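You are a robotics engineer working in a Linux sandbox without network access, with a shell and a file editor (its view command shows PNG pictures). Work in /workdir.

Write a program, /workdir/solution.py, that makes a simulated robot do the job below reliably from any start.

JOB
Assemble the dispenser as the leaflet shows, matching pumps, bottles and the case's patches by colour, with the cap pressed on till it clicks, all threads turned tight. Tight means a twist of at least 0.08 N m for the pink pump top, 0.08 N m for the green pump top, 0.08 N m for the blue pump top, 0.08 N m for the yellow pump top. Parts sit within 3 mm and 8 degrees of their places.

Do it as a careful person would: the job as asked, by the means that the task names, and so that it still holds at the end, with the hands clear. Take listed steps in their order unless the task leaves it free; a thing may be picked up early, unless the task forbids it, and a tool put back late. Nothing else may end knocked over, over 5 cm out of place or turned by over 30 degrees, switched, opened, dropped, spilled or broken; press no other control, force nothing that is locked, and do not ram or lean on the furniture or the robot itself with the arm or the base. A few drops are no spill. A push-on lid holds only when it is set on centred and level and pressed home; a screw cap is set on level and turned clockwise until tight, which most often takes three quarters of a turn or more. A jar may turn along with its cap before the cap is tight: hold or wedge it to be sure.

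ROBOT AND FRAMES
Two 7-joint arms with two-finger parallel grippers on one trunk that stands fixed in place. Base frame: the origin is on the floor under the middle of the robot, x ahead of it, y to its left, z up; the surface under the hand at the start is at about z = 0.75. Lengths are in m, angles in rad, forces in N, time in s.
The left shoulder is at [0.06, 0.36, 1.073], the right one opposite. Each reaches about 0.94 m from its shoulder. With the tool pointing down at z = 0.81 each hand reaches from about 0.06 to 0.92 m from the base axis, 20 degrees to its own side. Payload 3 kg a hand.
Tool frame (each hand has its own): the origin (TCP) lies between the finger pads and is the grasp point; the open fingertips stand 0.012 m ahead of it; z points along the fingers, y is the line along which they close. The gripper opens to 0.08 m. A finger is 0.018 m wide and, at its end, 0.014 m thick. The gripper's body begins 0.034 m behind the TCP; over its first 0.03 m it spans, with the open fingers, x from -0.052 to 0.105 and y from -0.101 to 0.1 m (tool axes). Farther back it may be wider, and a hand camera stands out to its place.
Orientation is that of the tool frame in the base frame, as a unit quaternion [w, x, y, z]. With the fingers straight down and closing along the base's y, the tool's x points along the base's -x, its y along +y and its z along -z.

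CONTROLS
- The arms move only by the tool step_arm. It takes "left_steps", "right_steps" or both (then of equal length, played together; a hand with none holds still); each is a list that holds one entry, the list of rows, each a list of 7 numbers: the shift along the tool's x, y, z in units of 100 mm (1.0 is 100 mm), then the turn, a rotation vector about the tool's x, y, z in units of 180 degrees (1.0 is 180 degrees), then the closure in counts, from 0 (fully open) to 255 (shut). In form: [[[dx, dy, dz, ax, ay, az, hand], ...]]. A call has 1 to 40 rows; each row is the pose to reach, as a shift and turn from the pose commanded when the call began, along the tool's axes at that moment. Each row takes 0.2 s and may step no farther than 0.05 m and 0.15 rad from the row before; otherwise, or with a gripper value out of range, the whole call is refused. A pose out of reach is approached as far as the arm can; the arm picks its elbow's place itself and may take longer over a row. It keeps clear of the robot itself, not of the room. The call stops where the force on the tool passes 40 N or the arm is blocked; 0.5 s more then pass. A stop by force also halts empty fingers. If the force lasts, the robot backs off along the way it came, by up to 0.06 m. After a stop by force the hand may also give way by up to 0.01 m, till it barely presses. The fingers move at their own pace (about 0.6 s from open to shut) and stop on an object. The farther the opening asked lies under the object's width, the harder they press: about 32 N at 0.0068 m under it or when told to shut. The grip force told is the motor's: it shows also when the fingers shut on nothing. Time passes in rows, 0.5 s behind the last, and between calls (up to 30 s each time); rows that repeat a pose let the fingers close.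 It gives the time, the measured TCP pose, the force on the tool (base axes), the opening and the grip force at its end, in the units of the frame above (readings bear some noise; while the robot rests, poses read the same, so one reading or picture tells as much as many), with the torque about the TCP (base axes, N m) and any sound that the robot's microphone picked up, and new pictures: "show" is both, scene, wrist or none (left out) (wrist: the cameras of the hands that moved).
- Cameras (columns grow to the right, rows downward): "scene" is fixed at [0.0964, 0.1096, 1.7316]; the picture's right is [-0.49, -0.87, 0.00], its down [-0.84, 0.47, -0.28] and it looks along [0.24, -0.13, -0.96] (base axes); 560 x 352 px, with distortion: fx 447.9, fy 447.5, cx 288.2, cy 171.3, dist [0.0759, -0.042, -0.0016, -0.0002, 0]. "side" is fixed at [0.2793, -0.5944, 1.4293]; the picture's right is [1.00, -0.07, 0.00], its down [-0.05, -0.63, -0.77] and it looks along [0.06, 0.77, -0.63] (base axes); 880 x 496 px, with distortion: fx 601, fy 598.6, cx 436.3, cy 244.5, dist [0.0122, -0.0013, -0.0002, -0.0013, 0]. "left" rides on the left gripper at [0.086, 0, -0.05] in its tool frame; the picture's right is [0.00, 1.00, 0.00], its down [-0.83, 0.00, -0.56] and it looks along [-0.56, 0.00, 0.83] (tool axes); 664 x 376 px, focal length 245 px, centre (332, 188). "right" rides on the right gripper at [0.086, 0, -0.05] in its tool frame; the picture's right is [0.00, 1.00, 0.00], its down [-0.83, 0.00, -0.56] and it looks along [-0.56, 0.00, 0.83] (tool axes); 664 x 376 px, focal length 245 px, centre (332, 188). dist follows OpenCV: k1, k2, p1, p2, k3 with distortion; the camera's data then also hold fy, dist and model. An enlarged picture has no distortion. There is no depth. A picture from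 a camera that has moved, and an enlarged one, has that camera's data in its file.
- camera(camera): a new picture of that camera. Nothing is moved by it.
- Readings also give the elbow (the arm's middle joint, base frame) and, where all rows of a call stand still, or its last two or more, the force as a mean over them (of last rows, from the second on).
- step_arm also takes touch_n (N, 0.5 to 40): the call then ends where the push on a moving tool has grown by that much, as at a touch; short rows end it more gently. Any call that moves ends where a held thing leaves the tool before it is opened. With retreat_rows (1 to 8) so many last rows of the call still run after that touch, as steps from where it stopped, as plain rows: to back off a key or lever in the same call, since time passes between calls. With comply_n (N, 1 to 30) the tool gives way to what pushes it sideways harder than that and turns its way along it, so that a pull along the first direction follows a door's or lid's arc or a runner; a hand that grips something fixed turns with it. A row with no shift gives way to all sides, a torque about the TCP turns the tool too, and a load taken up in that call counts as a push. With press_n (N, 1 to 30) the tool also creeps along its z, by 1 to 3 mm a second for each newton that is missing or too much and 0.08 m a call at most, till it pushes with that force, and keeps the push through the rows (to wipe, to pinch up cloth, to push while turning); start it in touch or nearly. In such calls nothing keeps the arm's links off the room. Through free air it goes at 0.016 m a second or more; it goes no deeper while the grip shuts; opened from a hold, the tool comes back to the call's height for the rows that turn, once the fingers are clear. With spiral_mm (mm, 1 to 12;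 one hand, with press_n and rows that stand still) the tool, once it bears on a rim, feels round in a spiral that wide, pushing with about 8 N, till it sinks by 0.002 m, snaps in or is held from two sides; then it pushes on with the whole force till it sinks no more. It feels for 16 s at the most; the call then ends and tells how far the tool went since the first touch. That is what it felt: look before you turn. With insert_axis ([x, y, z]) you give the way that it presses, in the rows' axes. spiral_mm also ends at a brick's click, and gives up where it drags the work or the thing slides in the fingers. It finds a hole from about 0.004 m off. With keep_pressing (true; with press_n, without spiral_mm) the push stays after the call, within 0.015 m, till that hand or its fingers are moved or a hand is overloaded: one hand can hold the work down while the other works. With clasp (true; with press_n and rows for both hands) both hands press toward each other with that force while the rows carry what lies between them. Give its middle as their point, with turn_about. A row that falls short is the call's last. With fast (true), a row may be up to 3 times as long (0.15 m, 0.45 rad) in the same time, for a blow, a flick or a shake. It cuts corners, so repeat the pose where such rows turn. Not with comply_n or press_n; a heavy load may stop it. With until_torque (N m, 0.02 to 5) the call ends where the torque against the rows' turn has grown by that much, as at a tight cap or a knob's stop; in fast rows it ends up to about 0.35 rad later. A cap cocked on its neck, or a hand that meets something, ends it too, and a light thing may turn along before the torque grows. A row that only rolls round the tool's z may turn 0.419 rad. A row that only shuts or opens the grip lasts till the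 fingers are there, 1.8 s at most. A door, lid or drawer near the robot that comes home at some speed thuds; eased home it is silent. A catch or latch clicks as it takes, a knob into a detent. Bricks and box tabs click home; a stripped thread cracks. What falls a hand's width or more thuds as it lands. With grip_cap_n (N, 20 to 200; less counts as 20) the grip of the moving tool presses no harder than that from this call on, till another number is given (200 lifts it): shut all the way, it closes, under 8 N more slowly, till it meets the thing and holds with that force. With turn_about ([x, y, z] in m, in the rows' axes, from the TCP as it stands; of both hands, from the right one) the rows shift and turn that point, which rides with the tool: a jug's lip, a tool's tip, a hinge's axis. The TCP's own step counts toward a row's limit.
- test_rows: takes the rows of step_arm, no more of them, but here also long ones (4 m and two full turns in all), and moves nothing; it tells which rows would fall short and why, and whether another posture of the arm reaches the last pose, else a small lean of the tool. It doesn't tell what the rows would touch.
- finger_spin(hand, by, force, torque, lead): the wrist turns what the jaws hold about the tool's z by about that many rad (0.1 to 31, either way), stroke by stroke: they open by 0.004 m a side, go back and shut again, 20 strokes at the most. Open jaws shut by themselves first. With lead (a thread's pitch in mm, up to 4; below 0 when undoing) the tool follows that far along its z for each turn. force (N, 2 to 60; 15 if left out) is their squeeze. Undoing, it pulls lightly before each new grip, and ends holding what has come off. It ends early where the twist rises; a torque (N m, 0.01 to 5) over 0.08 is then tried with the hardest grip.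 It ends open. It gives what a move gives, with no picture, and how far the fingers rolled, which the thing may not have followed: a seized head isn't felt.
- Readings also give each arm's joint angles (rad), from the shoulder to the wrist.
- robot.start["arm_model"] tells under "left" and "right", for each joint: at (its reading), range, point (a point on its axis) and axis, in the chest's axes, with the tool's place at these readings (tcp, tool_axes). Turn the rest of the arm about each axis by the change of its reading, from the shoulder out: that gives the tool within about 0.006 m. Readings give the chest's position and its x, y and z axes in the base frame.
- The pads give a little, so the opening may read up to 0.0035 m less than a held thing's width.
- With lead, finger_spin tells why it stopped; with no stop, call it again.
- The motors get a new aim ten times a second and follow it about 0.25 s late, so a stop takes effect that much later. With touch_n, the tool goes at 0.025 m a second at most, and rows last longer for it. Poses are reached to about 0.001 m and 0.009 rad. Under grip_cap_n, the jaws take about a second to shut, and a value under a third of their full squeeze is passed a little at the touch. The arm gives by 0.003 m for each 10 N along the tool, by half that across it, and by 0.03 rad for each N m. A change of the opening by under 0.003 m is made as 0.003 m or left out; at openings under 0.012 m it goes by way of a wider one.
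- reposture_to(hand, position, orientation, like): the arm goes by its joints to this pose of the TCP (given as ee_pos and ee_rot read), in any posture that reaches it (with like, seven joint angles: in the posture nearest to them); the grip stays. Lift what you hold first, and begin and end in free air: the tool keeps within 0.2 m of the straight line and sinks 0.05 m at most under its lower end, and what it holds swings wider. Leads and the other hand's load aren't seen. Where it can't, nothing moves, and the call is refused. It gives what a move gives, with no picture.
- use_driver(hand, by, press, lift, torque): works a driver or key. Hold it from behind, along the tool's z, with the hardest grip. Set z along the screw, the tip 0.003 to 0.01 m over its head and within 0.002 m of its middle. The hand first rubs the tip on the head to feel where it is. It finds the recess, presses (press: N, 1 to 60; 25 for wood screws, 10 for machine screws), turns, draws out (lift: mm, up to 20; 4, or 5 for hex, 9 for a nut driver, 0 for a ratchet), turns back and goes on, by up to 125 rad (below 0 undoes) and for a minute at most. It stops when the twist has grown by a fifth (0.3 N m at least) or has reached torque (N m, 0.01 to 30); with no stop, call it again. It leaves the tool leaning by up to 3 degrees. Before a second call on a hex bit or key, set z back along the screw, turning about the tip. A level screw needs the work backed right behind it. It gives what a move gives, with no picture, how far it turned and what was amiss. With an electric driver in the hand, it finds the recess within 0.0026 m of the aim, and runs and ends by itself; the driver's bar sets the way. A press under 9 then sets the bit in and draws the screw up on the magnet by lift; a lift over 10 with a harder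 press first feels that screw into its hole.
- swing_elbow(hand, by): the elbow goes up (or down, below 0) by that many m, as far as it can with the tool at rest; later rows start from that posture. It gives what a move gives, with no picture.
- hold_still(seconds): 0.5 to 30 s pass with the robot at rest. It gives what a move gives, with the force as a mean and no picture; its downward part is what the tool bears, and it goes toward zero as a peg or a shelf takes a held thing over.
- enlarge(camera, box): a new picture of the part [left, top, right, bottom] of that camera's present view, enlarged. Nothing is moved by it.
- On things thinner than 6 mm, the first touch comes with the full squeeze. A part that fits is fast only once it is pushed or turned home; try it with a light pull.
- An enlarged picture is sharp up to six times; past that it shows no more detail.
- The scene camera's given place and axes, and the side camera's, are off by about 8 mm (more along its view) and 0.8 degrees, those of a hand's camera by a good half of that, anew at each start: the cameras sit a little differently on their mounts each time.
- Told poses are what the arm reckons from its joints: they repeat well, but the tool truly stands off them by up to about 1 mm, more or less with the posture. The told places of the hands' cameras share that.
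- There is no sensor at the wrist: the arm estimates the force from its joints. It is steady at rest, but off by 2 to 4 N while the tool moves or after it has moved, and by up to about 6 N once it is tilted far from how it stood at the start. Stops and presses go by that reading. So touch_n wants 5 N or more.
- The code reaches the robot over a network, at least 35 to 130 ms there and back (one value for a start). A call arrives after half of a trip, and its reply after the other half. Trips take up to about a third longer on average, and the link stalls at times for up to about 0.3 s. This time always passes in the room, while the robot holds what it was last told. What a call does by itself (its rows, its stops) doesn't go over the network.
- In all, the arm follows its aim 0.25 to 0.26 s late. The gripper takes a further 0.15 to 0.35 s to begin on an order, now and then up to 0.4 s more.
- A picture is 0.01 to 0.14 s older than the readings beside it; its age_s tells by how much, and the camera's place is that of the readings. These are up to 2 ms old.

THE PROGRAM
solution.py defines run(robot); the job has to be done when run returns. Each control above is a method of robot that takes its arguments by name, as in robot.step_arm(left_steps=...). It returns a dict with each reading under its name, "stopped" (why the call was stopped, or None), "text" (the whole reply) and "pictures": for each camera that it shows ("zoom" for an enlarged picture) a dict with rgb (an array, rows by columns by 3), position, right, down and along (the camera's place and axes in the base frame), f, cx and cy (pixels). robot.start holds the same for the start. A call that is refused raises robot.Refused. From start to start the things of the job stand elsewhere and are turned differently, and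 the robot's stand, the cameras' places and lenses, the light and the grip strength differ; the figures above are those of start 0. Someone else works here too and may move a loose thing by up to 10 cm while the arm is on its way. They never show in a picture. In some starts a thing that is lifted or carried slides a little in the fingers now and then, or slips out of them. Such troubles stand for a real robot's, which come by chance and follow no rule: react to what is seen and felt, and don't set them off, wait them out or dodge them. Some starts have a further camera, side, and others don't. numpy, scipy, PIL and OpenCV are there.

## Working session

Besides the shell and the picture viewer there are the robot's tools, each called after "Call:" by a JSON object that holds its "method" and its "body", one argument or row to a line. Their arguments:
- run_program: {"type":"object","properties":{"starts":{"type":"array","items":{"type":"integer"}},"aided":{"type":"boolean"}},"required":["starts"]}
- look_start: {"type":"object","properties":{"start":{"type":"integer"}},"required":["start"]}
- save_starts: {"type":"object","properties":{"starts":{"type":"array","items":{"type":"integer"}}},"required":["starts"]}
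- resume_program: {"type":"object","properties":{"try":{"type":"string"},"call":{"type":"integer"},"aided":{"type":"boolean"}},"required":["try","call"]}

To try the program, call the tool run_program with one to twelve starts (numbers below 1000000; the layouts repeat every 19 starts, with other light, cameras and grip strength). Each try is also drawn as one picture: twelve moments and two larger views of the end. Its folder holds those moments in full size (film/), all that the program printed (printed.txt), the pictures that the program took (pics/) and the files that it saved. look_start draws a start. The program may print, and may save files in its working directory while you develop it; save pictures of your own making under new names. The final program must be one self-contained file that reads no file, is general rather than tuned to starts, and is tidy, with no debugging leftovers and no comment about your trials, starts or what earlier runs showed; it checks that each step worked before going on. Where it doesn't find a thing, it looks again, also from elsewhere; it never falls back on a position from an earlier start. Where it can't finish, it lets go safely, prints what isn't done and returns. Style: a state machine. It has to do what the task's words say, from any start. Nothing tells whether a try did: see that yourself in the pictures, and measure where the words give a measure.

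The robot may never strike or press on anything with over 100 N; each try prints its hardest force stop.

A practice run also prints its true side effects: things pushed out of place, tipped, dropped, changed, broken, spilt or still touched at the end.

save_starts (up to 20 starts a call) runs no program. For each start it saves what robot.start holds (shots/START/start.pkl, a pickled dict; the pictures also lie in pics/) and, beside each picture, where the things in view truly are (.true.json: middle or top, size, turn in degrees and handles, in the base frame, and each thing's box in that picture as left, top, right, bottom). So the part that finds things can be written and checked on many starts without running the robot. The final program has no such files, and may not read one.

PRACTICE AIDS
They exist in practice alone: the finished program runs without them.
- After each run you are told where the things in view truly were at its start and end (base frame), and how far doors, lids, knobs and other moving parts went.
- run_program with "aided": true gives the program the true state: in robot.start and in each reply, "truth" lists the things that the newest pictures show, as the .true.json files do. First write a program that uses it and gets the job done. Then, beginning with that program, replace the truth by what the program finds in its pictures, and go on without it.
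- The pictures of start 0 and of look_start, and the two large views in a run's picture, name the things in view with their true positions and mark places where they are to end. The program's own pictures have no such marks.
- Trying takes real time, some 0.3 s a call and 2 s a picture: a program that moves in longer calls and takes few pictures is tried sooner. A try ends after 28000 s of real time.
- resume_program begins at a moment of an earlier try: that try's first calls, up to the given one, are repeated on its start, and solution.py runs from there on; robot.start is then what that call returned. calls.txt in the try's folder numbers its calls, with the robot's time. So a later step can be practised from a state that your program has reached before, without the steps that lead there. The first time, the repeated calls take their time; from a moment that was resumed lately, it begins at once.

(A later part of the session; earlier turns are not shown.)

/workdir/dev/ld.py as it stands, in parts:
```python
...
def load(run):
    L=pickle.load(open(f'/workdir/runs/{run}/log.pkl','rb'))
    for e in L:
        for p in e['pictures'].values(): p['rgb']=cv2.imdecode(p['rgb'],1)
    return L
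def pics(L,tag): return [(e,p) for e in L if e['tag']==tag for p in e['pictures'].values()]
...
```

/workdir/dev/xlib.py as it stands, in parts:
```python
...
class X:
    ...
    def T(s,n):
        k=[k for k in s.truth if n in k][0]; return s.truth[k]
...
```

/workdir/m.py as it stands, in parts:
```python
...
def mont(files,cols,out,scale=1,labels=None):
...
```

Call:
{"method": "run_program", "body": {
  "starts": [1,2,4,5,6,7,8,12,14,17,18,9],
  "aided": true
}}

```text
start 1: the program ran to its end; ended at 30 s after 28 calls; force stops 0; side effects: none; picture: runs/009_start1/film.png
truly, at the start (base frame, m): dispenser case middle [0.464, -0.026, 0.78], turned -87.0 degrees; pink travel bottle middle [0.512, 0.146, 0.806], turned 127.0 degrees; green travel bottle middle [0.472, 0.368, 0.762], turned 2.0 degrees; blue travel bottle middle [0.509, 0.076, 0.806], turned -152.0 degrees; yellow travel bottle middle [0.48, 0.207, 0.806], turned -90.0 degrees; pink pump top middle [0.489, -0.173, 0.819], turned -92.0 degrees; green pump top middle [0.486, -0.281, 0.819], turned -92.0 degrees; blue pump top middle [0.491, -0.119, 0.819], turned -92.0 degrees; yellow pump top middle [0.488, -0.227, 0.819], turned -92.0 degrees; dispenser cap middle [0.367, 0.214, 0.796], turned 76.0 degrees; hand soap pump middle [0.826, -0.186, 0.937], slid to -0.0 (shut 0.0, open 0.013); dispenser leaflet middle [0.659, -0.109, 0.883], turned -90.0 degrees; bottle board middle [0.44, 0.18, 0.763], turned -90.0 degrees; pump rack middle [0.489, -0.2, 0.794], turned -92.0 degrees; hand soap bottle middle [0.834, -0.193, 0.828], turned -132.0 degrees; round cap middle [0.833, -0.1, 0.829], turned -82.0 degrees
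truly, at the end (base frame, m): dispenser case middle [0.464, -0.026, 0.78], turned -87.0 degrees; pink travel bottle middle [0.512, 0.146, 0.806], turned 127.0 degrees; green travel bottle middle [0.472, 0.368, 0.762], turned 2.0 degrees; blue travel bottle middle [0.509, 0.076, 0.806], turned -152.0 degrees; yellow travel bottle middle [0.48, 0.207, 0.806], turned -90.0 degrees; pink pump top middle [0.489, -0.173, 0.819], turned -92.0 degrees; green pump top middle [0.486, -0.281, 0.819], turned -92.0 degrees; blue pump top middle [0.491, -0.119, 0.819], turned -92.0 degrees; yellow pump top middle [0.488, -0.227, 0.819], turned -92.0 degrees; dispenser cap middle [0.367, 0.214, 0.796], turned 76.0 degrees; bottle board middle [0.44, 0.18, 0.763], turned -90.0 degrees
truly, parts that move: hand soap pump slides from 0 (shut) to 13 (open) mm: -0 at the start, -0 to -0 on the way, -0 at the end; right desk drawer slides from 0 (shut) to 350 (open) mm: 0 at the start, 0 to 0 on the way, 0 at the end
37.7954626083374

start 2: the program ran to its end; ended at 28 s after 28 calls; force stops 0; side effects: none; picture: runs/009_start2/film.png
truly, at the start (base frame, m): dispenser case middle [0.436, 0.008, 0.78], turned -63.0 degrees; pink travel bottle middle [0.41, 0.154, 0.806], turned -98.0 degrees; green travel bottle middle [0.511, 0.255, 0.762], turned 176.0 degrees; blue travel bottle middle [0.372, 0.085, 0.806], turned -153.0 degrees; yellow travel bottle middle [0.417, 0.207, 0.806], turned -98.0 degrees; pink pump top middle [0.406, -0.152, 0.819], turned -84.0 degrees; green pump top middle [0.417, -0.26, 0.819], turned -84.0 degrees; blue pump top middle [0.401, -0.099, 0.819], turned -84.0 degrees; yellow pump top middle [0.412, -0.206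, 0.819], turned -84.0 degrees; dispenser cap middle [0.313, 0.164, 0.796], turned 8.0 degrees; pump rack middle [0.409, -0.179, 0.794], turned -84.0 degrees; hand soap pump middle [0.776, -0.186, 0.937], slid to -0.0 (shut 0.0, open 0.013); hand soap bottle collar middle [0.784, -0.193, 0.836], turned -132.0 degrees; hand soap bottle middle [0.784, -0.193, 0.828], turned -132.0 degrees; dispenser leaflet middle [0.6, 0.022, 0.883], turned -89.0 degrees; crumpled tissue middle [0.672, 0.319, 0.757], its own corners [[0.605, 0.332, 0.76], [0.658, 0.255, 0.758], [0.738, 0.299, 0.756], [0.703, 0.386, 0.755]], 74% lying open
truly, at the end (base frame, m): dispenser case middle [0.436, 0.008, 0.78], turned -63.0 degrees; pink travel bottle middle [0.41, 0.154, 0.806], turned -98.0 degrees; green travel bottle middle [0.511, 0.255, 0.762], turned 176.0 degrees; blue travel bottle middle [0.372, 0.085, 0.806], turned -153.0 degrees; yellow travel bottle middle [0.417, 0.207, 0.806], turned -98.0 degrees; pink pump top middle [0.406, -0.152, 0.819], turned -84.0 degrees; green pump top middle [0.417, -0.26, 0.819], turned -84.0 degrees; blue pump top middle [0.401, -0.099, 0.819], turned -84.0 degrees; yellow pump top middle [0.412, -0.206, 0.819], turned -84.0 degrees; dispenser cap middle [0.313, 0.164, 0.796], turned 8.0 degrees; bottle board middle [0.374, 0.186, 0.763], turned -98.0 degrees; crumpled tissue middle [0.672, 0.319, 0.757], its own corners [[0.605, 0.332, 0.76], [0.658, 0.255, 0.758], [0.738, 0.299, 0.756], [0.703, 0.386, 0.755]], 74% lying open; tissue middle [0.658, 0.53, 0.754], its own corners [[0.61, 0.629, 0.75], [0.579, 0.443, 0.754], [0.638, 0.512, 0.761], [0.747, 0.604, 0.751]], 85% lying open
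truly, parts that move: hand soap pump slides from 0 (shut) to 13 (open) mm: -0 at the start, -0 to -0 on the way, -0 at the end; right desk drawer slides from 0 (shut) to 350 (open) mm: 0 at the start, 0 to 0 on the way, 0 at the end
35.99072456359863

start 4: the program ran to its end; ended at 30 s after 28 calls; force stops 0; side effects: none; picture: runs/009_start4/film.png
truly, at the start (base frame, m): dispenser case middle [0.415, -0.06, 0.78], turned -78.0 degrees; pink travel bottle middle [0.393, 0.115, 0.806], turned 49.0 degrees; green travel bottle middle [0.436, 0.221, 0.762], turned -150.0 degrees; blue travel bottle middle [0.376, 0.047, 0.806], turned -77.0 degrees; yellow travel bottle middle [0.352, 0.152, 0.806], turned -77.0 degrees; pink pump top middle [0.372, -0.21, 0.819], turned -82.0 degrees; green pump top middle [0.386, -0.317, 0.819], turned -82.0 degrees; blue pump top middle [0.365, -0.157, 0.819], turned -82.0 degrees; yellow pump top middle [0.379, -0.264, 0.819], turned -82.0 degrees; dispenser cap middle [0.259, 0.064, 0.796], turned 156.0 degrees; hand soap pump middle [0.726, -0.236, 0.937], slid to -0.0 (shut 0.0, open 0.013); hand soap bottle collar middle [0.734, -0.243, 0.836], turned -132.0 degrees; crumpled tissue middle [0.622, 0.269, 0.757], its own corners [[0.555, 0.282, 0.76], [0.608, 0.205, 0.758], [0.688, 0.249, 0.756], [0.653, 0.336, 0.755]], 74% lying open; hand soap bottle middle [0.734, -0.243, 0.828], turned -132.0 degrees; dispenser leaflet middle [0.565, -0.06, 0.883], turned -90.0 degrees; leather pouch middle [0.753, 0.048, 0.789]
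truly, at the end (base frame, m): dispenser case middle [0.415, -0.06, 0.78], turned -78.0 degrees; pink travel bottle middle [0.393, 0.115, 0.806], turned 49.0 degrees; green travel bottle middle [0.436, 0.221, 0.762], turned -150.0 degrees; blue travel bottle middle [0.376, 0.047, 0.806], turned -77.0 degrees; yellow travel bottle middle [0.352, 0.152, 0.806], turned -77.0 degrees; pink pump top middle [0.372, -0.21, 0.819], turned -82.0 degrees; green pump top middle [0.386, -0.317, 0.819], turned -82.0 degrees; blue pump top middle [0.365, -0.157, 0.819], turned -82.0 degrees; yellow pump top middle [0.379, -0.264, 0.819], turned -82.0 degrees; dispenser cap middle [0.259, 0.064, 0.796], turned 156.0 degrees; tissue middle [0.608, 0.479, 0.754], its own corners [[0.56, 0.579, 0.75], [0.529, 0.393, 0.754], [0.588, 0.462, 0.761], [0.697, 0.554, 0.751]], 85% lying open; crumpled tissue middle [0.622, 0.269, 0.757], its own corners [[0.555, 0.282, 0.76], [0.608, 0.205, 0.758], [0.688, 0.249, 0.756], [0.653, 0.336, 0.755]], 74% lying open; bottle board middle [0.319, 0.117, 0.763], turned -77.0 degrees; hair tie crimp middle [0.683, 0.38, 0.752], turned 134.0 degrees; pocket tissue pack middle [0.568, 0.652, 0.761], turned 10.0 degrees; hair tie middle [0.685, 0.365, 0.752]
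truly, parts that move: hand soap pump slides from 0 (shut) to 13 (open) mm: -0 at the start, -0 to -0 on the way, -0 at the end; sprayer button slides from 0 (shut) to 4 (open) mm: -0 at the start, -0 to -0 on the way, -0 at the end; right desk drawer slides from 0 (shut) to 350 (open) mm: 0 at the start, 0 to 0 on the way, 0 at the end
42.21085238456726

start 5: the program ran to its end; ended at 30 s after 28 calls; force stops 0; side effects: none; picture: runs/009_start5/film.png
truly, at the start (base frame, m): dispenser case middle [0.383, 0.093, 0.78], turned -104.0 degrees; pink travel bottle middle [0.386, 0.242, 0.806], turned -100.0 degrees; green travel bottle middle [0.445, 0.43, 0.762], turned -106.0 degrees; blue travel bottle middle [0.377, 0.188, 0.806], turned -100.0 degrees; yellow travel bottle middle [0.396, 0.295, 0.806], turned -100.0 degrees; pink pump top middle [0.353, -0.075, 0.819], turned -99.0 degrees; green pump top middle [0.337, -0.182, 0.819], turned -99.0 degrees; blue pump top middle [0.361, -0.022, 0.819], turned -99.0 degrees; yellow pump top middle [0.345, -0.129, 0.819], turned -99.0 degrees; dispenser cap middle [0.328, 0.366, 0.796], turned 169.0 degrees; dispenser leaflet middle [0.565, 0.09, 0.883], turned -90.0 degrees; pump rack middle [0.349, -0.102, 0.794], turned -99.0 degrees; crumpled tissue middle [0.622, 0.419, 0.757], its own corners [[0.555, 0.432, 0.76], [0.608, 0.355, 0.758], [0.688, 0.399, 0.756], [0.653, 0.486, 0.755]], 74% lying open; bottle board middle [0.352, 0.275, 0.763], turned -100.0 degrees; hair tie middle [0.685, 0.515, 0.752]; hair tie crimp middle [0.683, 0.53, 0.752], turned 134.0 degrees
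truly, at the end (base frame, m): dispenser case middle [0.383, 0.093, 0.78], turned -104.0 degrees; pink travel bottle middle [0.386, 0.242, 0.806], turned -100.0 degrees; green travel bottle middle [0.445, 0.43, 0.762], turned -106.0 degrees; blue travel bottle middle [0.377, 0.188, 0.806], turned -100.0 degrees; yellow travel bottle middle [0.396, 0.295, 0.806], turned -100.0 degrees; pink pump top middle [0.353, -0.075, 0.819], turned -99.0 degrees; green pump top middle [0.337, -0.182, 0.819], turned -99.0 degrees; blue pump top middle [0.361, -0.022, 0.819], turned -99.0 degrees; yellow pump top middle [0.345, -0.129, 0.819], turned -99.0 degrees; dispenser cap middle [0.328, 0.366, 0.796], turned 169.0 degrees; bottle board middle [0.352, 0.275, 0.763], turned -100.0 degrees; crumpled tissue middle [0.622, 0.419, 0.757], its own corners [[0.555, 0.432, 0.76], [0.608, 0.355, 0.758], [0.688, 0.399, 0.756], [0.653, 0.486, 0.755]], 74% lying open; dispenser leaflet middle [0.565, 0.09, 0.883], turned -90.0 degrees; tissue middle [0.608, 0.63, 0.754], its own corners [[0.56, 0.729, 0.75], [0.529, 0.543, 0.754], [0.588, 0.612, 0.761], [0.697, 0.704, 0.751]], 85% lying open; hair tie middle [0.685, 0.515, 0.752]; hair tie crimp middle [0.683, 0.53, 0.752], turned 134.0 degrees
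truly, parts that move: right desk drawer slides from 0 (shut) to 350 (open) mm: 0 at the start, 0 to 0 on the way, 0 at the end
40.692548990249634

start 6: the program ran to its end; ended at 29 s after 28 calls; force stops 0; side effects: none; picture: runs/009_start6/film.png
truly, at the start (base frame, m): dispenser case middle [0.73, 0.0, 0.78], turned -116.0 degrees; pink travel bottle middle [0.723, 0.153, 0.806], turned -85.0 degrees; green travel bottle middle [0.668, 0.356, 0.762], turned 149.0 degrees; blue travel bottle middle [0.728, 0.099, 0.806], turned -85.0 degrees; yellow travel bottle middle [0.719, 0.206, 0.806], turned -85.0 degrees; pink pump top middle [0.716, -0.162, 0.819], turned -96.0 degrees; green pump top middle [0.705, -0.27, 0.819], turned -96.0 degrees; blue pump top middle [0.721, -0.109, 0.819], turned -96.0 degrees; yellow pump top middle [0.71, -0.216, 0.819], turned -96.0 degrees; dispenser cap middle [0.66, 0.138, 0.796], turned 114.0 degrees; pump rack middle [0.713, -0.189, 0.794], turned -96.0 degrees; bottle board middle [0.681, 0.176, 0.763], turned -85.0 degrees
truly, at the end (base frame, m): dispenser case middle [0.73, 0.0, 0.78], turned -116.0 degrees; pink travel bottle middle [0.723, 0.153, 0.806], turned -85.0 degrees; green travel bottle middle [0.668, 0.356, 0.762], turned 149.0 degrees; blue travel bottle middle [0.728, 0.099, 0.806], turned -85.0 degrees; yellow travel bottle middle [0.719, 0.206, 0.806], turned -85.0 degrees; pink pump top middle [0.716, -0.162, 0.819], turned -96.0 degrees; green pump top middle [0.705, -0.27, 0.819], turned -96.0 degrees; blue pump top middle [0.721, -0.109, 0.819], turned -96.0 degrees; yellow pump top middle [0.71, -0.216, 0.819], turned -96.0 degrees; dispenser cap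 middle [0.66, 0.138, 0.796], turned 114.0 degrees
truly, parts that move: right desk drawer slides from 0 (shut) to 350 (open) mm: 0 at the start, 0 to 0 on the way, 0 at the end; hand soap pump slides from 0 (shut) to 13 (open) mm: -0 at the start, -0 to -0 on the way, -0 at the end
43.759652853012085

start 7: the program ran to its end; ended at 31 s after 28 calls; force stops 0; side effects: none; picture: runs/009_start7/film.png
truly, at the start (base frame, m): dispenser case middle [0.398, -0.018, 0.78], turned -97.0 degrees; pink travel bottle middle [0.385, 0.138, 0.806], turned -83.0 degrees; green travel bottle middle [0.373, 0.246, 0.806], turned -83.0 degrees; blue travel bottle middle [0.392, 0.085, 0.806], turned -83.0 degrees; yellow travel bottle middle [0.415, 0.206, 0.806], turned -28.0 degrees; pink pump top middle [0.358, -0.161, 0.819], turned -99.0 degrees; green pump top middle [0.342, -0.268, 0.819], turned -99.0 degrees; blue pump top middle [0.367, -0.107, 0.819], turned -99.0 degrees; yellow pump top middle [0.35, -0.214, 0.819], turned -99.0 degrees; dispenser cap middle [0.248, 0.134, 0.793], turned -31.0 degrees; hand soap pump middle [0.726, -0.186, 0.937], slid to -0.0 (shut 0.0, open 0.013); crumpled tissue middle [0.622, 0.319, 0.757], its own corners [[0.555, 0.332, 0.76], [0.608, 0.255, 0.758], [0.688, 0.299, 0.756], [0.653, 0.386, 0.755]], 74% lying open; dispenser leaflet middle [0.555, 0.017, 0.883], turned -91.0 degrees; pump rack middle [0.355, -0.188, 0.794], turned -99.0 degrees; bottle board middle [0.343, 0.161, 0.763], turned -83.0 degrees; hand soap bottle collar middle [0.734, -0.193, 0.836], turned -132.0 degrees
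truly, at the end (base frame, m): dispenser case middle [0.398, -0.018, 0.78], turned -97.0 degrees; pink travel bottle middle [0.385, 0.138, 0.806], turned -83.0 degrees; green travel bottle middle [0.373, 0.246, 0.806], turned -83.0 degrees; blue travel bottle middle [0.392, 0.085, 0.806], turned -83.0 degrees; yellow travel bottle middle [0.415, 0.206, 0.806], turned -28.0 degrees; pink pump top middle [0.358, -0.161, 0.819], turned -99.0 degrees; green pump top middle [0.342, -0.268, 0.819], turned -99.0 degrees; blue pump top middle [0.367, -0.107, 0.819], turned -99.0 degrees; yellow pump top middle [0.35, -0.214, 0.819], turned -99.0 degrees; dispenser cap middle [0.248, 0.134, 0.793], turned -31.0 degrees; bottle board middle [0.343, 0.161, 0.763], turned -83.0 degrees; crumpled tissue middle [0.622, 0.319, 0.757], its own corners [[0.555, 0.332, 0.76], [0.608, 0.255, 0.758], [0.688, 0.299, 0.756], [0.653, 0.386, 0.755]], 74% lying open; tissue middle [0.608, 0.53, 0.754], its own corners [[0.56, 0.629, 0.75], [0.529, 0.443, 0.754], [0.588, 0.512, 0.761], [0.697, 0.604, 0.751]], 85% lying open; hair tie crimp middle [0.683, 0.43, 0.752], turned 134.0 degrees; hair tie middle [0.685, 0.415, 0.752]
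truly, parts that move: hand soap pump slides from 0 (shut) to 13 (open) mm: -0 at the start, -0 to -0 on the way, -0 at the end; right desk drawer slides from 0 (shut) to 350 (open) mm: 0 at the start, 0 to 0 on the way, 0 at the end
47.36863040924072

start 8: the program ran to its end; ended at 30 s after 28 calls; force stops 0; side effects: none; picture: runs/009_start8/film.png
truly, at the start (base frame, m): dispenser case middle [0.5, 0.042, 0.78], turned -103.0 degrees; pink travel bottle middle [0.474, 0.186, 0.806], turned -97.0 degrees; green travel bottle middle [0.471, 0.387, 0.762], turned 10.0 degrees; blue travel bottle middle [0.467, 0.132, 0.806], turned -97.0 degrees; yellow travel bottle middle [0.481, 0.239, 0.806], turned -97.0 degrees; pink pump top middle [0.425, -0.122, 0.819], turned -84.0 degrees; green pump top middle [0.436, -0.23, 0.819], turned -84.0 degrees; blue pump top middle [0.42, -0.068, 0.819], turned -84.0 degrees; yellow pump top middle [0.431, -0.176, 0.819], turned -84.0 degrees; dispenser cap middle [0.384, 0.3, 0.796], turned 48.0 degrees; pump rack middle [0.428, -0.149, 0.794], turned -84.0 degrees; dispenser leaflet middle [0.654, 0.062, 0.883], turned -90.0 degrees; bottle board middle [0.438, 0.218, 0.763], turned -97.0 degrees; hand soap pump middle [0.826, -0.136, 0.937], slid to -0.0 (shut 0.0, open 0.013); hand soap bottle collar middle [0.834, -0.143, 0.836], turned -132.0 degrees; hand soap bottle middle [0.834, -0.143, 0.828], turned -132.0 degrees
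truly, at the end (base frame, m): dispenser case middle [0.5, 0.042, 0.78], turned -103.0 degrees; pink travel bottle middle [0.474, 0.186, 0.806], turned -97.0 degrees; green travel bottle middle [0.471, 0.387, 0.762], turned 10.0 degrees; blue travel bottle middle [0.467, 0.132, 0.806], turned -97.0 degrees; yellow travel bottle middle [0.481, 0.239, 0.806], turned -97.0 degrees; pink pump top middle [0.425, -0.122, 0.819], turned -84.0 degrees; green pump top middle [0.436, -0.23, 0.819], turned -84.0 degrees; blue pump top middle [0.42, -0.068, 0.819], turned -84.0 degrees; yellow pump top middle [0.431, -0.176, 0.819], turned -84.0 degrees; dispenser cap middle [0.384, 0.3, 0.796], turned 48.0 degrees; bottle board middle [0.438, 0.218, 0.763], turned -97.0 degrees
truly, parts that move: hand soap pump slides from 0 (shut) to 13 (open) mm: -0 at the start, -0 to -0 on the way, -0 at the end; right desk drawer slides from 0 (shut) to 350 (open) mm: 0 at the start, 0 to 0 on the way, 0 at the end
44.12387418746948

start 12: the program ran to its end; ended at 28 s after 28 calls; force stops 0; side effects: none; picture: runs/009_start12/film.png
truly, at the start (base frame, m): dispenser case middle [0.545, 0.078, 0.78], turned -90.0 degrees; pink travel bottle middle [0.517, 0.229, 0.806], turned -96.0 degrees; green travel bottle middle [0.602, 0.41, 0.762], turned -27.0 degrees; blue travel bottle middle [0.511, 0.175, 0.806], turned -96.0 degrees; yellow travel bottle middle [0.523, 0.282, 0.806], turned -96.0 degrees; pink pump top middle [0.493, -0.073, 0.819], turned -101.0 degrees; green pump top middle [0.473, -0.179, 0.819], turned -101.0 degrees; blue pump top middle [0.503, -0.019, 0.819], turned -101.0 degrees; yellow pump top middle [0.483, -0.126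, 0.819], turned -101.0 degrees; dispenser cap middle [0.426, 0.372, 0.793], turned 146.0 degrees; dispenser leaflet middle [0.689, -0.006, 0.883], turned -91.0 degrees; hand soap pump middle [0.876, -0.086, 0.937], slid to -0.0 (shut 0.0, open 0.013); bottle board middle [0.48, 0.26, 0.763], turned -96.0 degrees; pump rack middle [0.489, -0.099, 0.794], turned -101.0 degrees; hand soap bottle middle [0.884, -0.093, 0.828], turned -132.0 degrees; round cap middle [0.883, 0.001, 0.829], turned -82.0 degrees
truly, at the end (base frame, m): dispenser case middle [0.545, 0.078, 0.78], turned -90.0 degrees; pink travel bottle middle [0.517, 0.229, 0.806], turned -96.0 degrees; green travel bottle middle [0.602, 0.41, 0.762], turned -27.0 degrees; blue travel bottle middle [0.511, 0.175, 0.806], turned -96.0 degrees; yellow travel bottle middle [0.523, 0.282, 0.806], turned -96.0 degrees; pink pump top middle [0.493, -0.073, 0.819], turned -101.0 degrees; green pump top middle [0.473, -0.179, 0.819], turned -101.0 degrees; blue pump top middle [0.503, -0.019, 0.819], turned -101.0 degrees; yellow pump top middle [0.483, -0.126, 0.819], turned -101.0 degrees; dispenser cap middle [0.426, 0.372, 0.793], turned 146.0 degrees; bottle board middle [0.48, 0.26, 0.763], turned -96.0 degrees
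truly, parts that move: hand soap pump slides from 0 (shut) to 13 (open) mm: -0 at the start, -0 to -0 on the way, -0 at the end; right desk drawer slides from 0 (shut) to 350 (open) mm: 0 at the start, 0 to 0 on the way, 0 at the end
35.21668815612793

start 14: the program ran to its end; ended at 32 s after 28 calls; force stops 0; side effects: none; picture: runs/009_start14/film.png
truly, at the start (base frame, m): dispenser case middle [0.377, -0.037, 0.78], turned -61.0 degrees; pink travel bottle middle [0.385, 0.113, 0.806], turned -99.0 degrees; green travel bottle middle [0.403, 0.22, 0.806], turned -99.0 degrees; blue travel bottle middle [0.413, 0.063, 0.806], turned 112.0 degrees; yellow travel bottle middle [0.394, 0.167, 0.806], turned -99.0 degrees; pink pump top middle [0.329, -0.226, 0.819], turned -94.0 degrees; green pump top middle [0.322, -0.334, 0.819], turned -94.0 degrees; blue pump top middle [0.332, -0.173, 0.819], turned -94.0 degrees; yellow pump top middle [0.325, -0.28, 0.819], turned -94.0 degrees; dispenser cap middle [0.25, 0.115, 0.794], turned 111.0 degrees; hand soap pump middle [0.726, -0.236, 0.937], slid to -0.0 (shut 0.0, open 0.013); dispenser leaflet middle [0.56, -0.082, 0.883], turned -90.0 degrees; pump rack middle [0.328, -0.253, 0.794], turned -94.0 degrees; hand soap bottle collar middle [0.734, -0.243, 0.836], turned -132.0 degrees; crumpled tissue middle [0.622, 0.269, 0.757], its own corners [[0.555, 0.282, 0.76], [0.608, 0.205, 0.758], [0.688, 0.249, 0.756], [0.653, 0.336, 0.755]], 74% lying open; hand soap bottle middle [0.734, -0.243, 0.828], turned -132.0 degrees
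truly, at the end (base frame, m): dispenser case middle [0.377, -0.037, 0.78], turned -61.0 degrees; pink travel bottle middle [0.385, 0.113, 0.806], turned -99.0 degrees; green travel bottle middle [0.403, 0.22, 0.806], turned -99.0 degrees; blue travel bottle middle [0.413, 0.063, 0.806], turned 112.0 degrees; yellow travel bottle middle [0.394, 0.167, 0.806], turned -99.0 degrees; pink pump top middle [0.329, -0.226, 0.819], turned -94.0 degrees; green pump top middle [0.322, -0.334, 0.819], turned -94.0 degrees; blue pump top middle [0.332, -0.173, 0.819], turned -94.0 degrees; yellow pump top middle [0.325, -0.28, 0.819], turned -94.0 degrees; dispenser cap middle [0.25, 0.115, 0.794], turned 111.0 degrees; tissue middle [0.608, 0.48, 0.754], its own corners [[0.56, 0.579, 0.75], [0.529, 0.393, 0.754], [0.588, 0.462, 0.761], [0.697, 0.554, 0.751]], 85% lying open; bottle board middle [0.35, 0.147, 0.763], turned -99.0 degrees; crumpled tissue middle [0.622, 0.269, 0.757], its own corners [[0.555, 0.282, 0.76], [0.608, 0.205, 0.758], [0.688, 0.249, 0.756], [0.653, 0.336, 0.755]], 74% lying open; pump rack middle [0.328, -0.253, 0.794], turned -94.0 degrees; hair tie crimp middle [0.683, 0.38, 0.752], turned 134.0 degrees; pocket tissue pack middle [0.568, 0.652, 0.761], turned 10.0 degrees
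truly, parts that move: hand soap pump slides from 0 (shut) to 13 (open) mm: -0 at the start, -0 to -0 on the way, -0 at the end; sprayer button slides from 0 (shut) to 4 (open) mm: -0 at the start, -0 to -0 on the way, -0 at the end; right desk drawer slides from 0 (shut) to 350 (open) mm: 0 at the start, 0 to 0 on the way, 0 at the end
45.69124221801758

start 17: the program ran to its end; ended at 36 s after 28 calls; force stops 0; side effects: none; picture: runs/009_start17/film.png
truly, at the start (base frame, m): dispenser case middle [0.4, -0.053, 0.78], turned -89.0 degrees; pink travel bottle middle [0.393, 0.098, 0.806], turned -79.0 degrees; green travel bottle middle [0.405, 0.186, 0.806], turned -131.0 degrees; blue travel bottle middle [0.403, 0.045, 0.806], turned -79.0 degrees; yellow travel bottle middle [0.419, 0.146, 0.806], turned 14.0 degrees; pink pump top middle [0.334, -0.216, 0.819], turned -92.0 degrees; green pump top middle [0.33, -0.324, 0.819], turned -92.0 degrees; blue pump top middle [0.337, -0.162, 0.819], turned -92.0 degrees; yellow pump top middle [0.332, -0.27, 0.819], turned -92.0 degrees; dispenser cap middle [0.264, 0.056, 0.794], turned 149.0 degrees; hand soap pump middle [0.726, -0.236, 0.937], slid to -0.0 (shut 0.0, open 0.013); hand soap bottle collar middle [0.734, -0.243, 0.836], turned -132.0 degrees; dispenser leaflet middle [0.565, -0.06, 0.883], turned -90.0 degrees; hand soap bottle middle [0.734, -0.243, 0.828], turned -132.0 degrees; bottle board middle [0.349, 0.117, 0.763], turned -79.0 degrees; crumpled tissue middle [0.622, 0.269, 0.757], its own corners [[0.555, 0.282, 0.76], [0.608, 0.205, 0.758], [0.688, 0.249, 0.756], [0.653, 0.336, 0.755]], 74% lying open
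truly, at the end (base frame, m): dispenser case middle [0.4, -0.053, 0.78], turned -89.0 degrees; pink travel bottle middle [0.393, 0.098, 0.806], turned -79.0 degrees; green travel bottle middle [0.405, 0.186, 0.806], turned -131.0 degrees; blue travel bottle middle [0.403, 0.045, 0.806], turned -79.0 degrees; yellow travel bottle middle [0.419, 0.146, 0.806], turned 14.0 degrees; pink pump top middle [0.334, -0.216, 0.819], turned -92.0 degrees; green pump top middle [0.33, -0.324, 0.819], turned -92.0 degrees; blue pump top middle [0.337, -0.162, 0.819], turned -92.0 degrees; yellow pump top middle [0.332, -0.27, 0.819], turned -92.0 degrees; dispenser cap middle [0.264, 0.056, 0.794], turned 149.0 degrees; tissue middle [0.608, 0.479, 0.754], its own corners [[0.56, 0.579, 0.75], [0.529, 0.393, 0.754], [0.588, 0.462, 0.761], [0.697, 0.554, 0.751]], 85% lying open; crumpled tissue middle [0.622, 0.269, 0.757], its own corners [[0.555, 0.282, 0.76], [0.608, 0.205, 0.758], [0.688, 0.249, 0.756], [0.653, 0.336, 0.755]], 74% lying open; bottle board middle [0.349, 0.117, 0.763], turned -79.0 degrees; hair tie crimp middle [0.683, 0.38, 0.752], turned 134.0 degrees; hair tie middle [0.685, 0.365, 0.752]; pocket tissue pack middle [0.568, 0.652, 0.761], turned 10.0 degrees
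truly, parts that move: hand soap pump slides from 0 (shut) to 13 (open) mm: -0 at the start, -0 to -0 on the way, -0 at the end; right desk drawer slides from 0 (shut) to 350 (open) mm: 0 at the start, 0 to 0 on the way, 0 at the end; left desk drawer slides from 0 (shut) to 350 (open) mm: 0 at the start, 0 to 0 on the way, 0 at the end
40.41994261741638

start 18: the program ran to its end; ended at 31 s after 28 calls; force stops 0; side effects: none; picture: runs/009_start18/film.png
truly, at the start (base frame, m): dispenser case middle [0.528, 0.118, 0.78], turned -93.0 degrees; pink travel bottle middle [0.523, 0.264, 0.806], turned -91.0 degrees; green travel bottle middle [0.526, 0.372, 0.806], turned -91.0 degrees; blue travel bottle middle [0.479, 0.125, 0.762], turned -15.0 degrees; yellow travel bottle middle [0.525, 0.318, 0.806], turned -91.0 degrees; pink pump top middle [0.507, -0.068, 0.819], turned -101.0 degrees; green pump top middle [0.487, -0.174, 0.819], turned -101.0 degrees; blue pump top middle [0.517, -0.015, 0.819], turned -101.0 degrees; yellow pump top middle [0.497, -0.121, 0.819], turned -101.0 degrees; dispenser cap middle [0.422, 0.22, 0.796], turned -124.0 degrees; pump rack middle [0.502, -0.095, 0.794], turned -101.0 degrees; dispenser leaflet middle [0.701, 0.098, 0.883], turned -93.0 degrees; bottle board middle [0.484, 0.292, 0.763], turned -91.0 degrees; hand soap pump middle [0.876, -0.086, 0.937], slid to -0.0 (shut 0.0, open 0.013); right desk drawer middle [0.54, 0.097, 0.649], slid to 0.0 (shut 0.0, open 0.35); crumpled tissue middle [0.772, 0.419, 0.757], its own corners [[0.705, 0.432, 0.76], [0.758, 0.355, 0.758], [0.838, 0.399, 0.756], [0.803, 0.486, 0.755]], 74% lying open
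truly, at the end (base frame, m): dispenser case middle [0.528, 0.118, 0.78], turned -93.0 degrees; pink travel bottle middle [0.523, 0.264, 0.806], turned -91.0 degrees; green travel bottle middle [0.526, 0.372, 0.806], turned -91.0 degrees; blue travel bottle middle [0.479, 0.125, 0.762], turned -15.0 degrees; yellow travel bottle middle [0.525, 0.318, 0.806], turned -91.0 degrees; pink pump top middle [0.507, -0.068, 0.819], turned -101.0 degrees; green pump top middle [0.487, -0.174, 0.819], turned -101.0 degrees; blue pump top middle [0.517, -0.015, 0.819], turned -101.0 degrees; yellow pump top middle [0.497, -0.121, 0.819], turned -101.0 degrees; dispenser cap middle [0.422, 0.22, 0.796], turned -124.0 degrees; bottle board middle [0.484, 0.292, 0.763], turned -91.0 degrees
truly, parts that move: hand soap pump slides from 0 (shut) to 13 (open) mm: -0 at the start, -0 to -0 on the way, -0 at the end; right desk drawer slides from 0 (shut) to 350 (open) mm: 0 at the start, 0 to 0 on the way, 0 at the end
42.50556254386902

start 9: the program ran to its end; ended at 30 s after 28 calls; force stops 0; side effects: none; picture: runs/009_start9/film.png
truly, at the start (base frame, m): dispenser case middle [0.413, -0.01, 0.78], turned -71.0 degrees; pink travel bottle middle [0.431, 0.144, 0.806], turned -92.0 degrees; green travel bottle middle [0.475, 0.245, 0.806], turned 128.0 degrees; blue travel bottle middle [0.463, 0.073, 0.806], turned 80.0 degrees; yellow travel bottle middle [0.467, 0.199, 0.806], turned -65.0 degrees; pink pump top middle [0.375, -0.159, 0.819], turned -86.0 degrees; green pump top middle [0.382, -0.267, 0.819], turned -86.0 degrees; blue pump top middle [0.371, -0.105, 0.819], turned -86.0 degrees; yellow pump top middle [0.378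, -0.213, 0.819], turned -86.0 degrees; dispenser cap middle [0.318, 0.113, 0.796], turned -140.0 degrees; hand soap pump middle [0.776, -0.186, 0.937], slid to -0.0 (shut 0.0, open 0.013); hand soap bottle collar middle [0.784, -0.193, 0.836], turned -132.0 degrees; dispenser leaflet middle [0.601, -0.003, 0.883], turned -90.0 degrees; crumpled tissue middle [0.672, 0.319, 0.757], its own corners [[0.605, 0.332, 0.76], [0.658, 0.255, 0.758], [0.738, 0.299, 0.756], [0.703, 0.386, 0.755]], 74% lying open; hand soap bottle middle [0.784, -0.193, 0.828], turned -132.0 degrees; bottle board middle [0.393, 0.172, 0.763], turned -92.0 degrees
truly, at the end (base frame, m): dispenser case middle [0.413, -0.01, 0.78], turned -71.0 degrees; pink travel bottle middle [0.431, 0.144, 0.806], turned -92.0 degrees; green travel bottle middle [0.475, 0.245, 0.806], turned 128.0 degrees; blue travel bottle middle [0.463, 0.073, 0.806], turned 80.0 degrees; yellow travel bottle middle [0.467, 0.199, 0.806], turned -65.0 degrees; pink pump top middle [0.375, -0.159, 0.819], turned -86.0 degrees; green pump top middle [0.382, -0.267, 0.819], turned -86.0 degrees; blue pump top middle [0.371, -0.105, 0.819], turned -86.0 degrees; yellow pump top middle [0.378, -0.213, 0.819], turned -86.0 degrees; dispenser cap middle [0.318, 0.113, 0.796], turned -140.0 degrees; bottle board middle [0.393, 0.172, 0.763], turned -92.0 degrees; crumpled tissue middle [0.672, 0.319, 0.757], its own corners [[0.605, 0.332, 0.76], [0.658, 0.255, 0.758], [0.738, 0.299, 0.756], [0.703, 0.386, 0.755]], 74% lying open; tissue middle [0.658, 0.529, 0.754], its own corners [[0.61, 0.629, 0.75], [0.579, 0.443, 0.754], [0.638, 0.512, 0.761], [0.747, 0.604, 0.751]], 85% lying open
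truly, parts that move: hand soap pump slides from 0 (shut) to 13 (open) mm: -0 at the start, -0 to -0 on the way, -0 at the end; right desk drawer slides from 0 (shut) to 350 (open) mm: 0 at the start, 0 to 0 on the way, 0 at the end
45.28553223609924
```

```bash
cd /workdir; ls runs
```

```text
002_start0
003_start16
004_start0
005_start0
006_start0
007_start0
008_start0
009_start1
009_start12
009_start14
009_start17
009_start18
009_start2
009_start4
009_start5
009_start6
009_start7
009_start8
009_start9
```

```bash
cd /workdir
cat > dev/p0.py <<'E'
import itertools, cv2, numpy as np
from scipy.optimize import least_squares
from scipy.spatial.transform import Rotation as Rot
MOUNT_POS=np.array([0.0862,0,-0.0507])
MOUNT_ROT=Rot.from_matrix(np.array([[0,1,0],[-0.8267,0,-0.5626],[-0.5626,0,0.8267]]).T).as_matrix()
def turn(v): return Rot.from_rotvec(v).as_matrix()
class View:
    def __init__(s,pic,mount):
        s.rgb=pic['rgb']; s.f=pic['f']; s.c=np.array([pic['cx'],pic['cy']])-0.5
        s.told_pos=np.array(pic['position']); s.told_rot=Rot.from_matrix(np.c_[pic['right'],pic['down'],pic['along']]).as_matrix()
        s.tool_rot=s.told_rot@MOUNT_ROT.T; s.tool_pos=s.told_pos-s.tool_rot@MOUNT_POS
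        s.set_mount(mount)
    def set_mount(s,m):
        s.pos=s.told_pos+s.told_rot@m[:3]; s.rot=s.told_rot@turn(m[3:])
    def project(s,P):
        q=(P-s.pos)@s.rot
        return q[...,:2]/np.maximum(q[...,2:],1e-3)*s.f+s.c
    def rays(s,uv):
        d=np.concatenate([(np.asarray(uv,float)-s.c)/s.f,np.ones(np.shape(uv)[:-1]+(1,))],-1)@s.rot.T
        return d/np.linalg.norm(d,axis=-1,keepdims=True)
def match(views):
    sift=cv2.SIFT_create(1500,contrastThreshold=0.02,enable_precise_upscale=True)
    F=[]
    for v in views:
        k,d=sift.detectAndCompute(cv2.cvtColor(v.rgb,cv2.COLOR_RGB2GRAY),None)
        F.append((np.array([a.pt for a in k]),d))
    M=[]
    for i,j in itertools.combinations(range(len(views)),2):
        if np.linalg.norm(views[i].told_pos-views[j].told_pos)<0.02: continue
        for a,b in cv2.BFMatcher().knnMatch(F[i][1],F[j][1],k=2):
            if a.distance<0.75*b.distance:
                M.append((i,j,*(F[i][0][a.queryIdx]-views[i].c)/views[i].f,1,*(F[j][0][a.trainIdx]-views[j].c)/views[j].f,1))
    return np.array(M)
def calib(views,M):
    I,J=M[:,:2].T.astype(int); P0=np.array([v.told_pos for v in views]); R0=np.array([v.told_rot for v in views]); f=np.array([v.f for v in views])
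    def res(x):
        P=P0+R0@x[:3]; R=R0@turn(x[3:])
        a=np.einsum('nij,nj->ni',R[I],M[:,2:5]); b=np.einsum('nij,nj->ni',R[J],M[:,5:8]); t=P[J]-P[I]
        ta=np.cross(t,a); tb=np.cross(t,b)
        ea=np.einsum('nij,ni->nj',R[J],ta)[:,:2]/f[J,None]; eb=np.einsum('nij,ni->nj',R[I],tb)[:,:2]/f[I,None]
        return (ta*b).sum(1)/np.sqrt((ea**2).sum(1)+(eb**2).sum(1))
    x=np.zeros(6)
    for sc in (4,1,0.3): x=least_squares(res,x,loss='cauchy',f_scale=sc,x_scale=0.001).x
    return x,res(x)
E
cat > t5.py <<'E'
from dev.ld import *
from dev.p0 import *
import time
out={};ims=[]
for s in (1,2,4,5,6,7,8,9,12,14,17,18):
    L=load(f'009_start{s}'); t0=time.time()
    A=[View(p,np.zeros(6)) for e,p in pics(L,'cal')]; B=[View(p,np.zeros(6)) for e,p in pics(L,'calz')]
    print(s,end=' ')
    for V in (A,B,A+B):
        x,r=calib(V,match(V)); ok=abs(r)<1.5
        print('| %d %.2f'%(ok.sum(),np.median(abs(r[ok]))),(MOUNT_ROT@x[:3]*1e3).round(1),np.degrees(x[3:]).round(2),end=' ')
    print('%.1f'%(time.time()-t0)); out[s]=x
    e,p=pics(L,'fingz')[1]; v=View(p,x)
    # rectify the pads' side plane x=+9mm
    y,z=np.meshgrid(np.arange(-300,300)*1e-4,np.arange(150,-150,-1)*1e-4)
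    uv=v.project(np.stack([y*0+0.009,y,z],-1)@v.tool_rot.T+v.tool_pos).astype(np.float32)
    im=cv2.remap(bgr(p),uv[...,0],uv[...,1],cv2.INTER_CUBIC); im=np.clip(im*1.5,0,255).astype(np.uint8)
    im[:,300]=(0,0,255); im[150]=(0,0,255); im[:,80]=im[:,520]=(0,255,0); im[30]=im[210]=(0,255,0); ims.append(im)
pickle.dump(out,open('cal009.pkl','wb')); mont(ims,3,'v1.png')
E
python3 t5.py
```

```text
1 | 492 0.22 [ 3.2 -1.2 -1. ] [ 0.11 -0.26 -0.53] | 413 0.25 [ 2.5 -1.3 -0.2] [ 0.14 -0.25 -0.51] | 1249 0.26 [ 2.8 -1.3 -0.4] [ 0.13 -0.25 -0.51] 2.2
2 | 356 0.25 [-4.4 -1.   4.5] [ 0.36 -0.09  0.08] | 262 0.35 [-4.8  0.3  2.5] [ 0.63 -0.34  0.15] | 968 0.32 [-4.4 -1.1  3.8] [ 0.47 -0.1   0.12] 2.1
4 | 446 0.22 [-3.1 -4.1  3.9] [ 0.01 -0.27  0.31] | 294 0.28 [-3.  -5.   3.9] [-0.03 -0.18  0.38] | 1116 0.26 [-2.9 -4.4  3.7] [-0.   -0.26  0.35] 2.8
5 | 288 0.22 [-4.  -3.7  0.1] [ 0.35  0.05 -0.08] | 161 0.30 [-2.8 -3.3 -0.1] [ 0.17  0.01 -0.11] | 716 0.29 [-3.3 -3.2 -0.1] [ 0.24 -0.01 -0.11] 1.6
6 | 395 0.23 [-5.2 -4.6 12.6] [0.49 0.06 0.22] | 171 0.27 [-4.4 -4.7 12.5] [0.3  0.02 0.34] | 840 0.29 [-5.3 -5.  12.8] [0.46 0.1  0.24] 1.7
7 | 735 0.25 [-5.5 -2.2  4.5] [-0.06 -0.18  0.13] | 700 0.26 [-5.3 -1.8  4.1] [-0.07 -0.22  0.1 ] | 1935 0.27 [-5.4 -2.   4.3] [-0.07 -0.2   0.12] 3.7
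8 | 501 0.26 [3.5 1.5 4.6] [ 0.16  0.06 -0.2 ] | 248 0.30 [ 4.5 -0.5  6. ] [-0.07  0.41 -0.18] | 1155 0.29 [3.8 1.1 4.9] [ 0.1   0.13 -0.17] 4.3
9 | 360 0.26 [-1.9 -1.3  3.2] [-0.59  0.03  0.62] | 237 0.28 [-1.6 -1.9  3.2] [-0.64  0.15  0.56] | 912 0.29 [-1.7 -1.8  3.1] [-0.63  0.12  0.59] 3.1
12 | 352 0.23 [2.7 5.7 6.2] [ 0.18  0.16 -0.2 ] | 242 0.29 [2.4 6.  5.7] [ 0.29  0.15 -0.3 ] | 960 0.27 [2.9 5.9 6. ] [ 0.17  0.13 -0.22] 3.4
14 | 580 0.21 [ 3.  -4.3 -4.1] [-0.18 -0.04 -0.15] | 546 0.26 [ 2.8 -5.4 -5.1] [-0.15  0.09 -0.12] | 1587 0.27 [ 3.  -4.9 -4.8] [-0.17  0.04 -0.15] 4.7
17 | 255 0.25 [ 5.5 -0.1 -3.1] [ 0.15 -0.19  0.19] | 127 0.25 [ 5.   0.7 -3.7] [ 0.28 -0.32  0.28] | 601 0.28 [ 5.4  0.4 -3.5] [ 0.2  -0.28  0.26] 2.6
18 | 582 0.21 [-1.6  0.1  3.9] [-0.17 -0.11  0.11] | 604 0.20 [-1.6 -0.7  3. ] [-0.18  0.02  0.03] | 1654 0.23 [-1.4 -0.3  3.4] [-0.21 -0.04  0.04] 5.3
```

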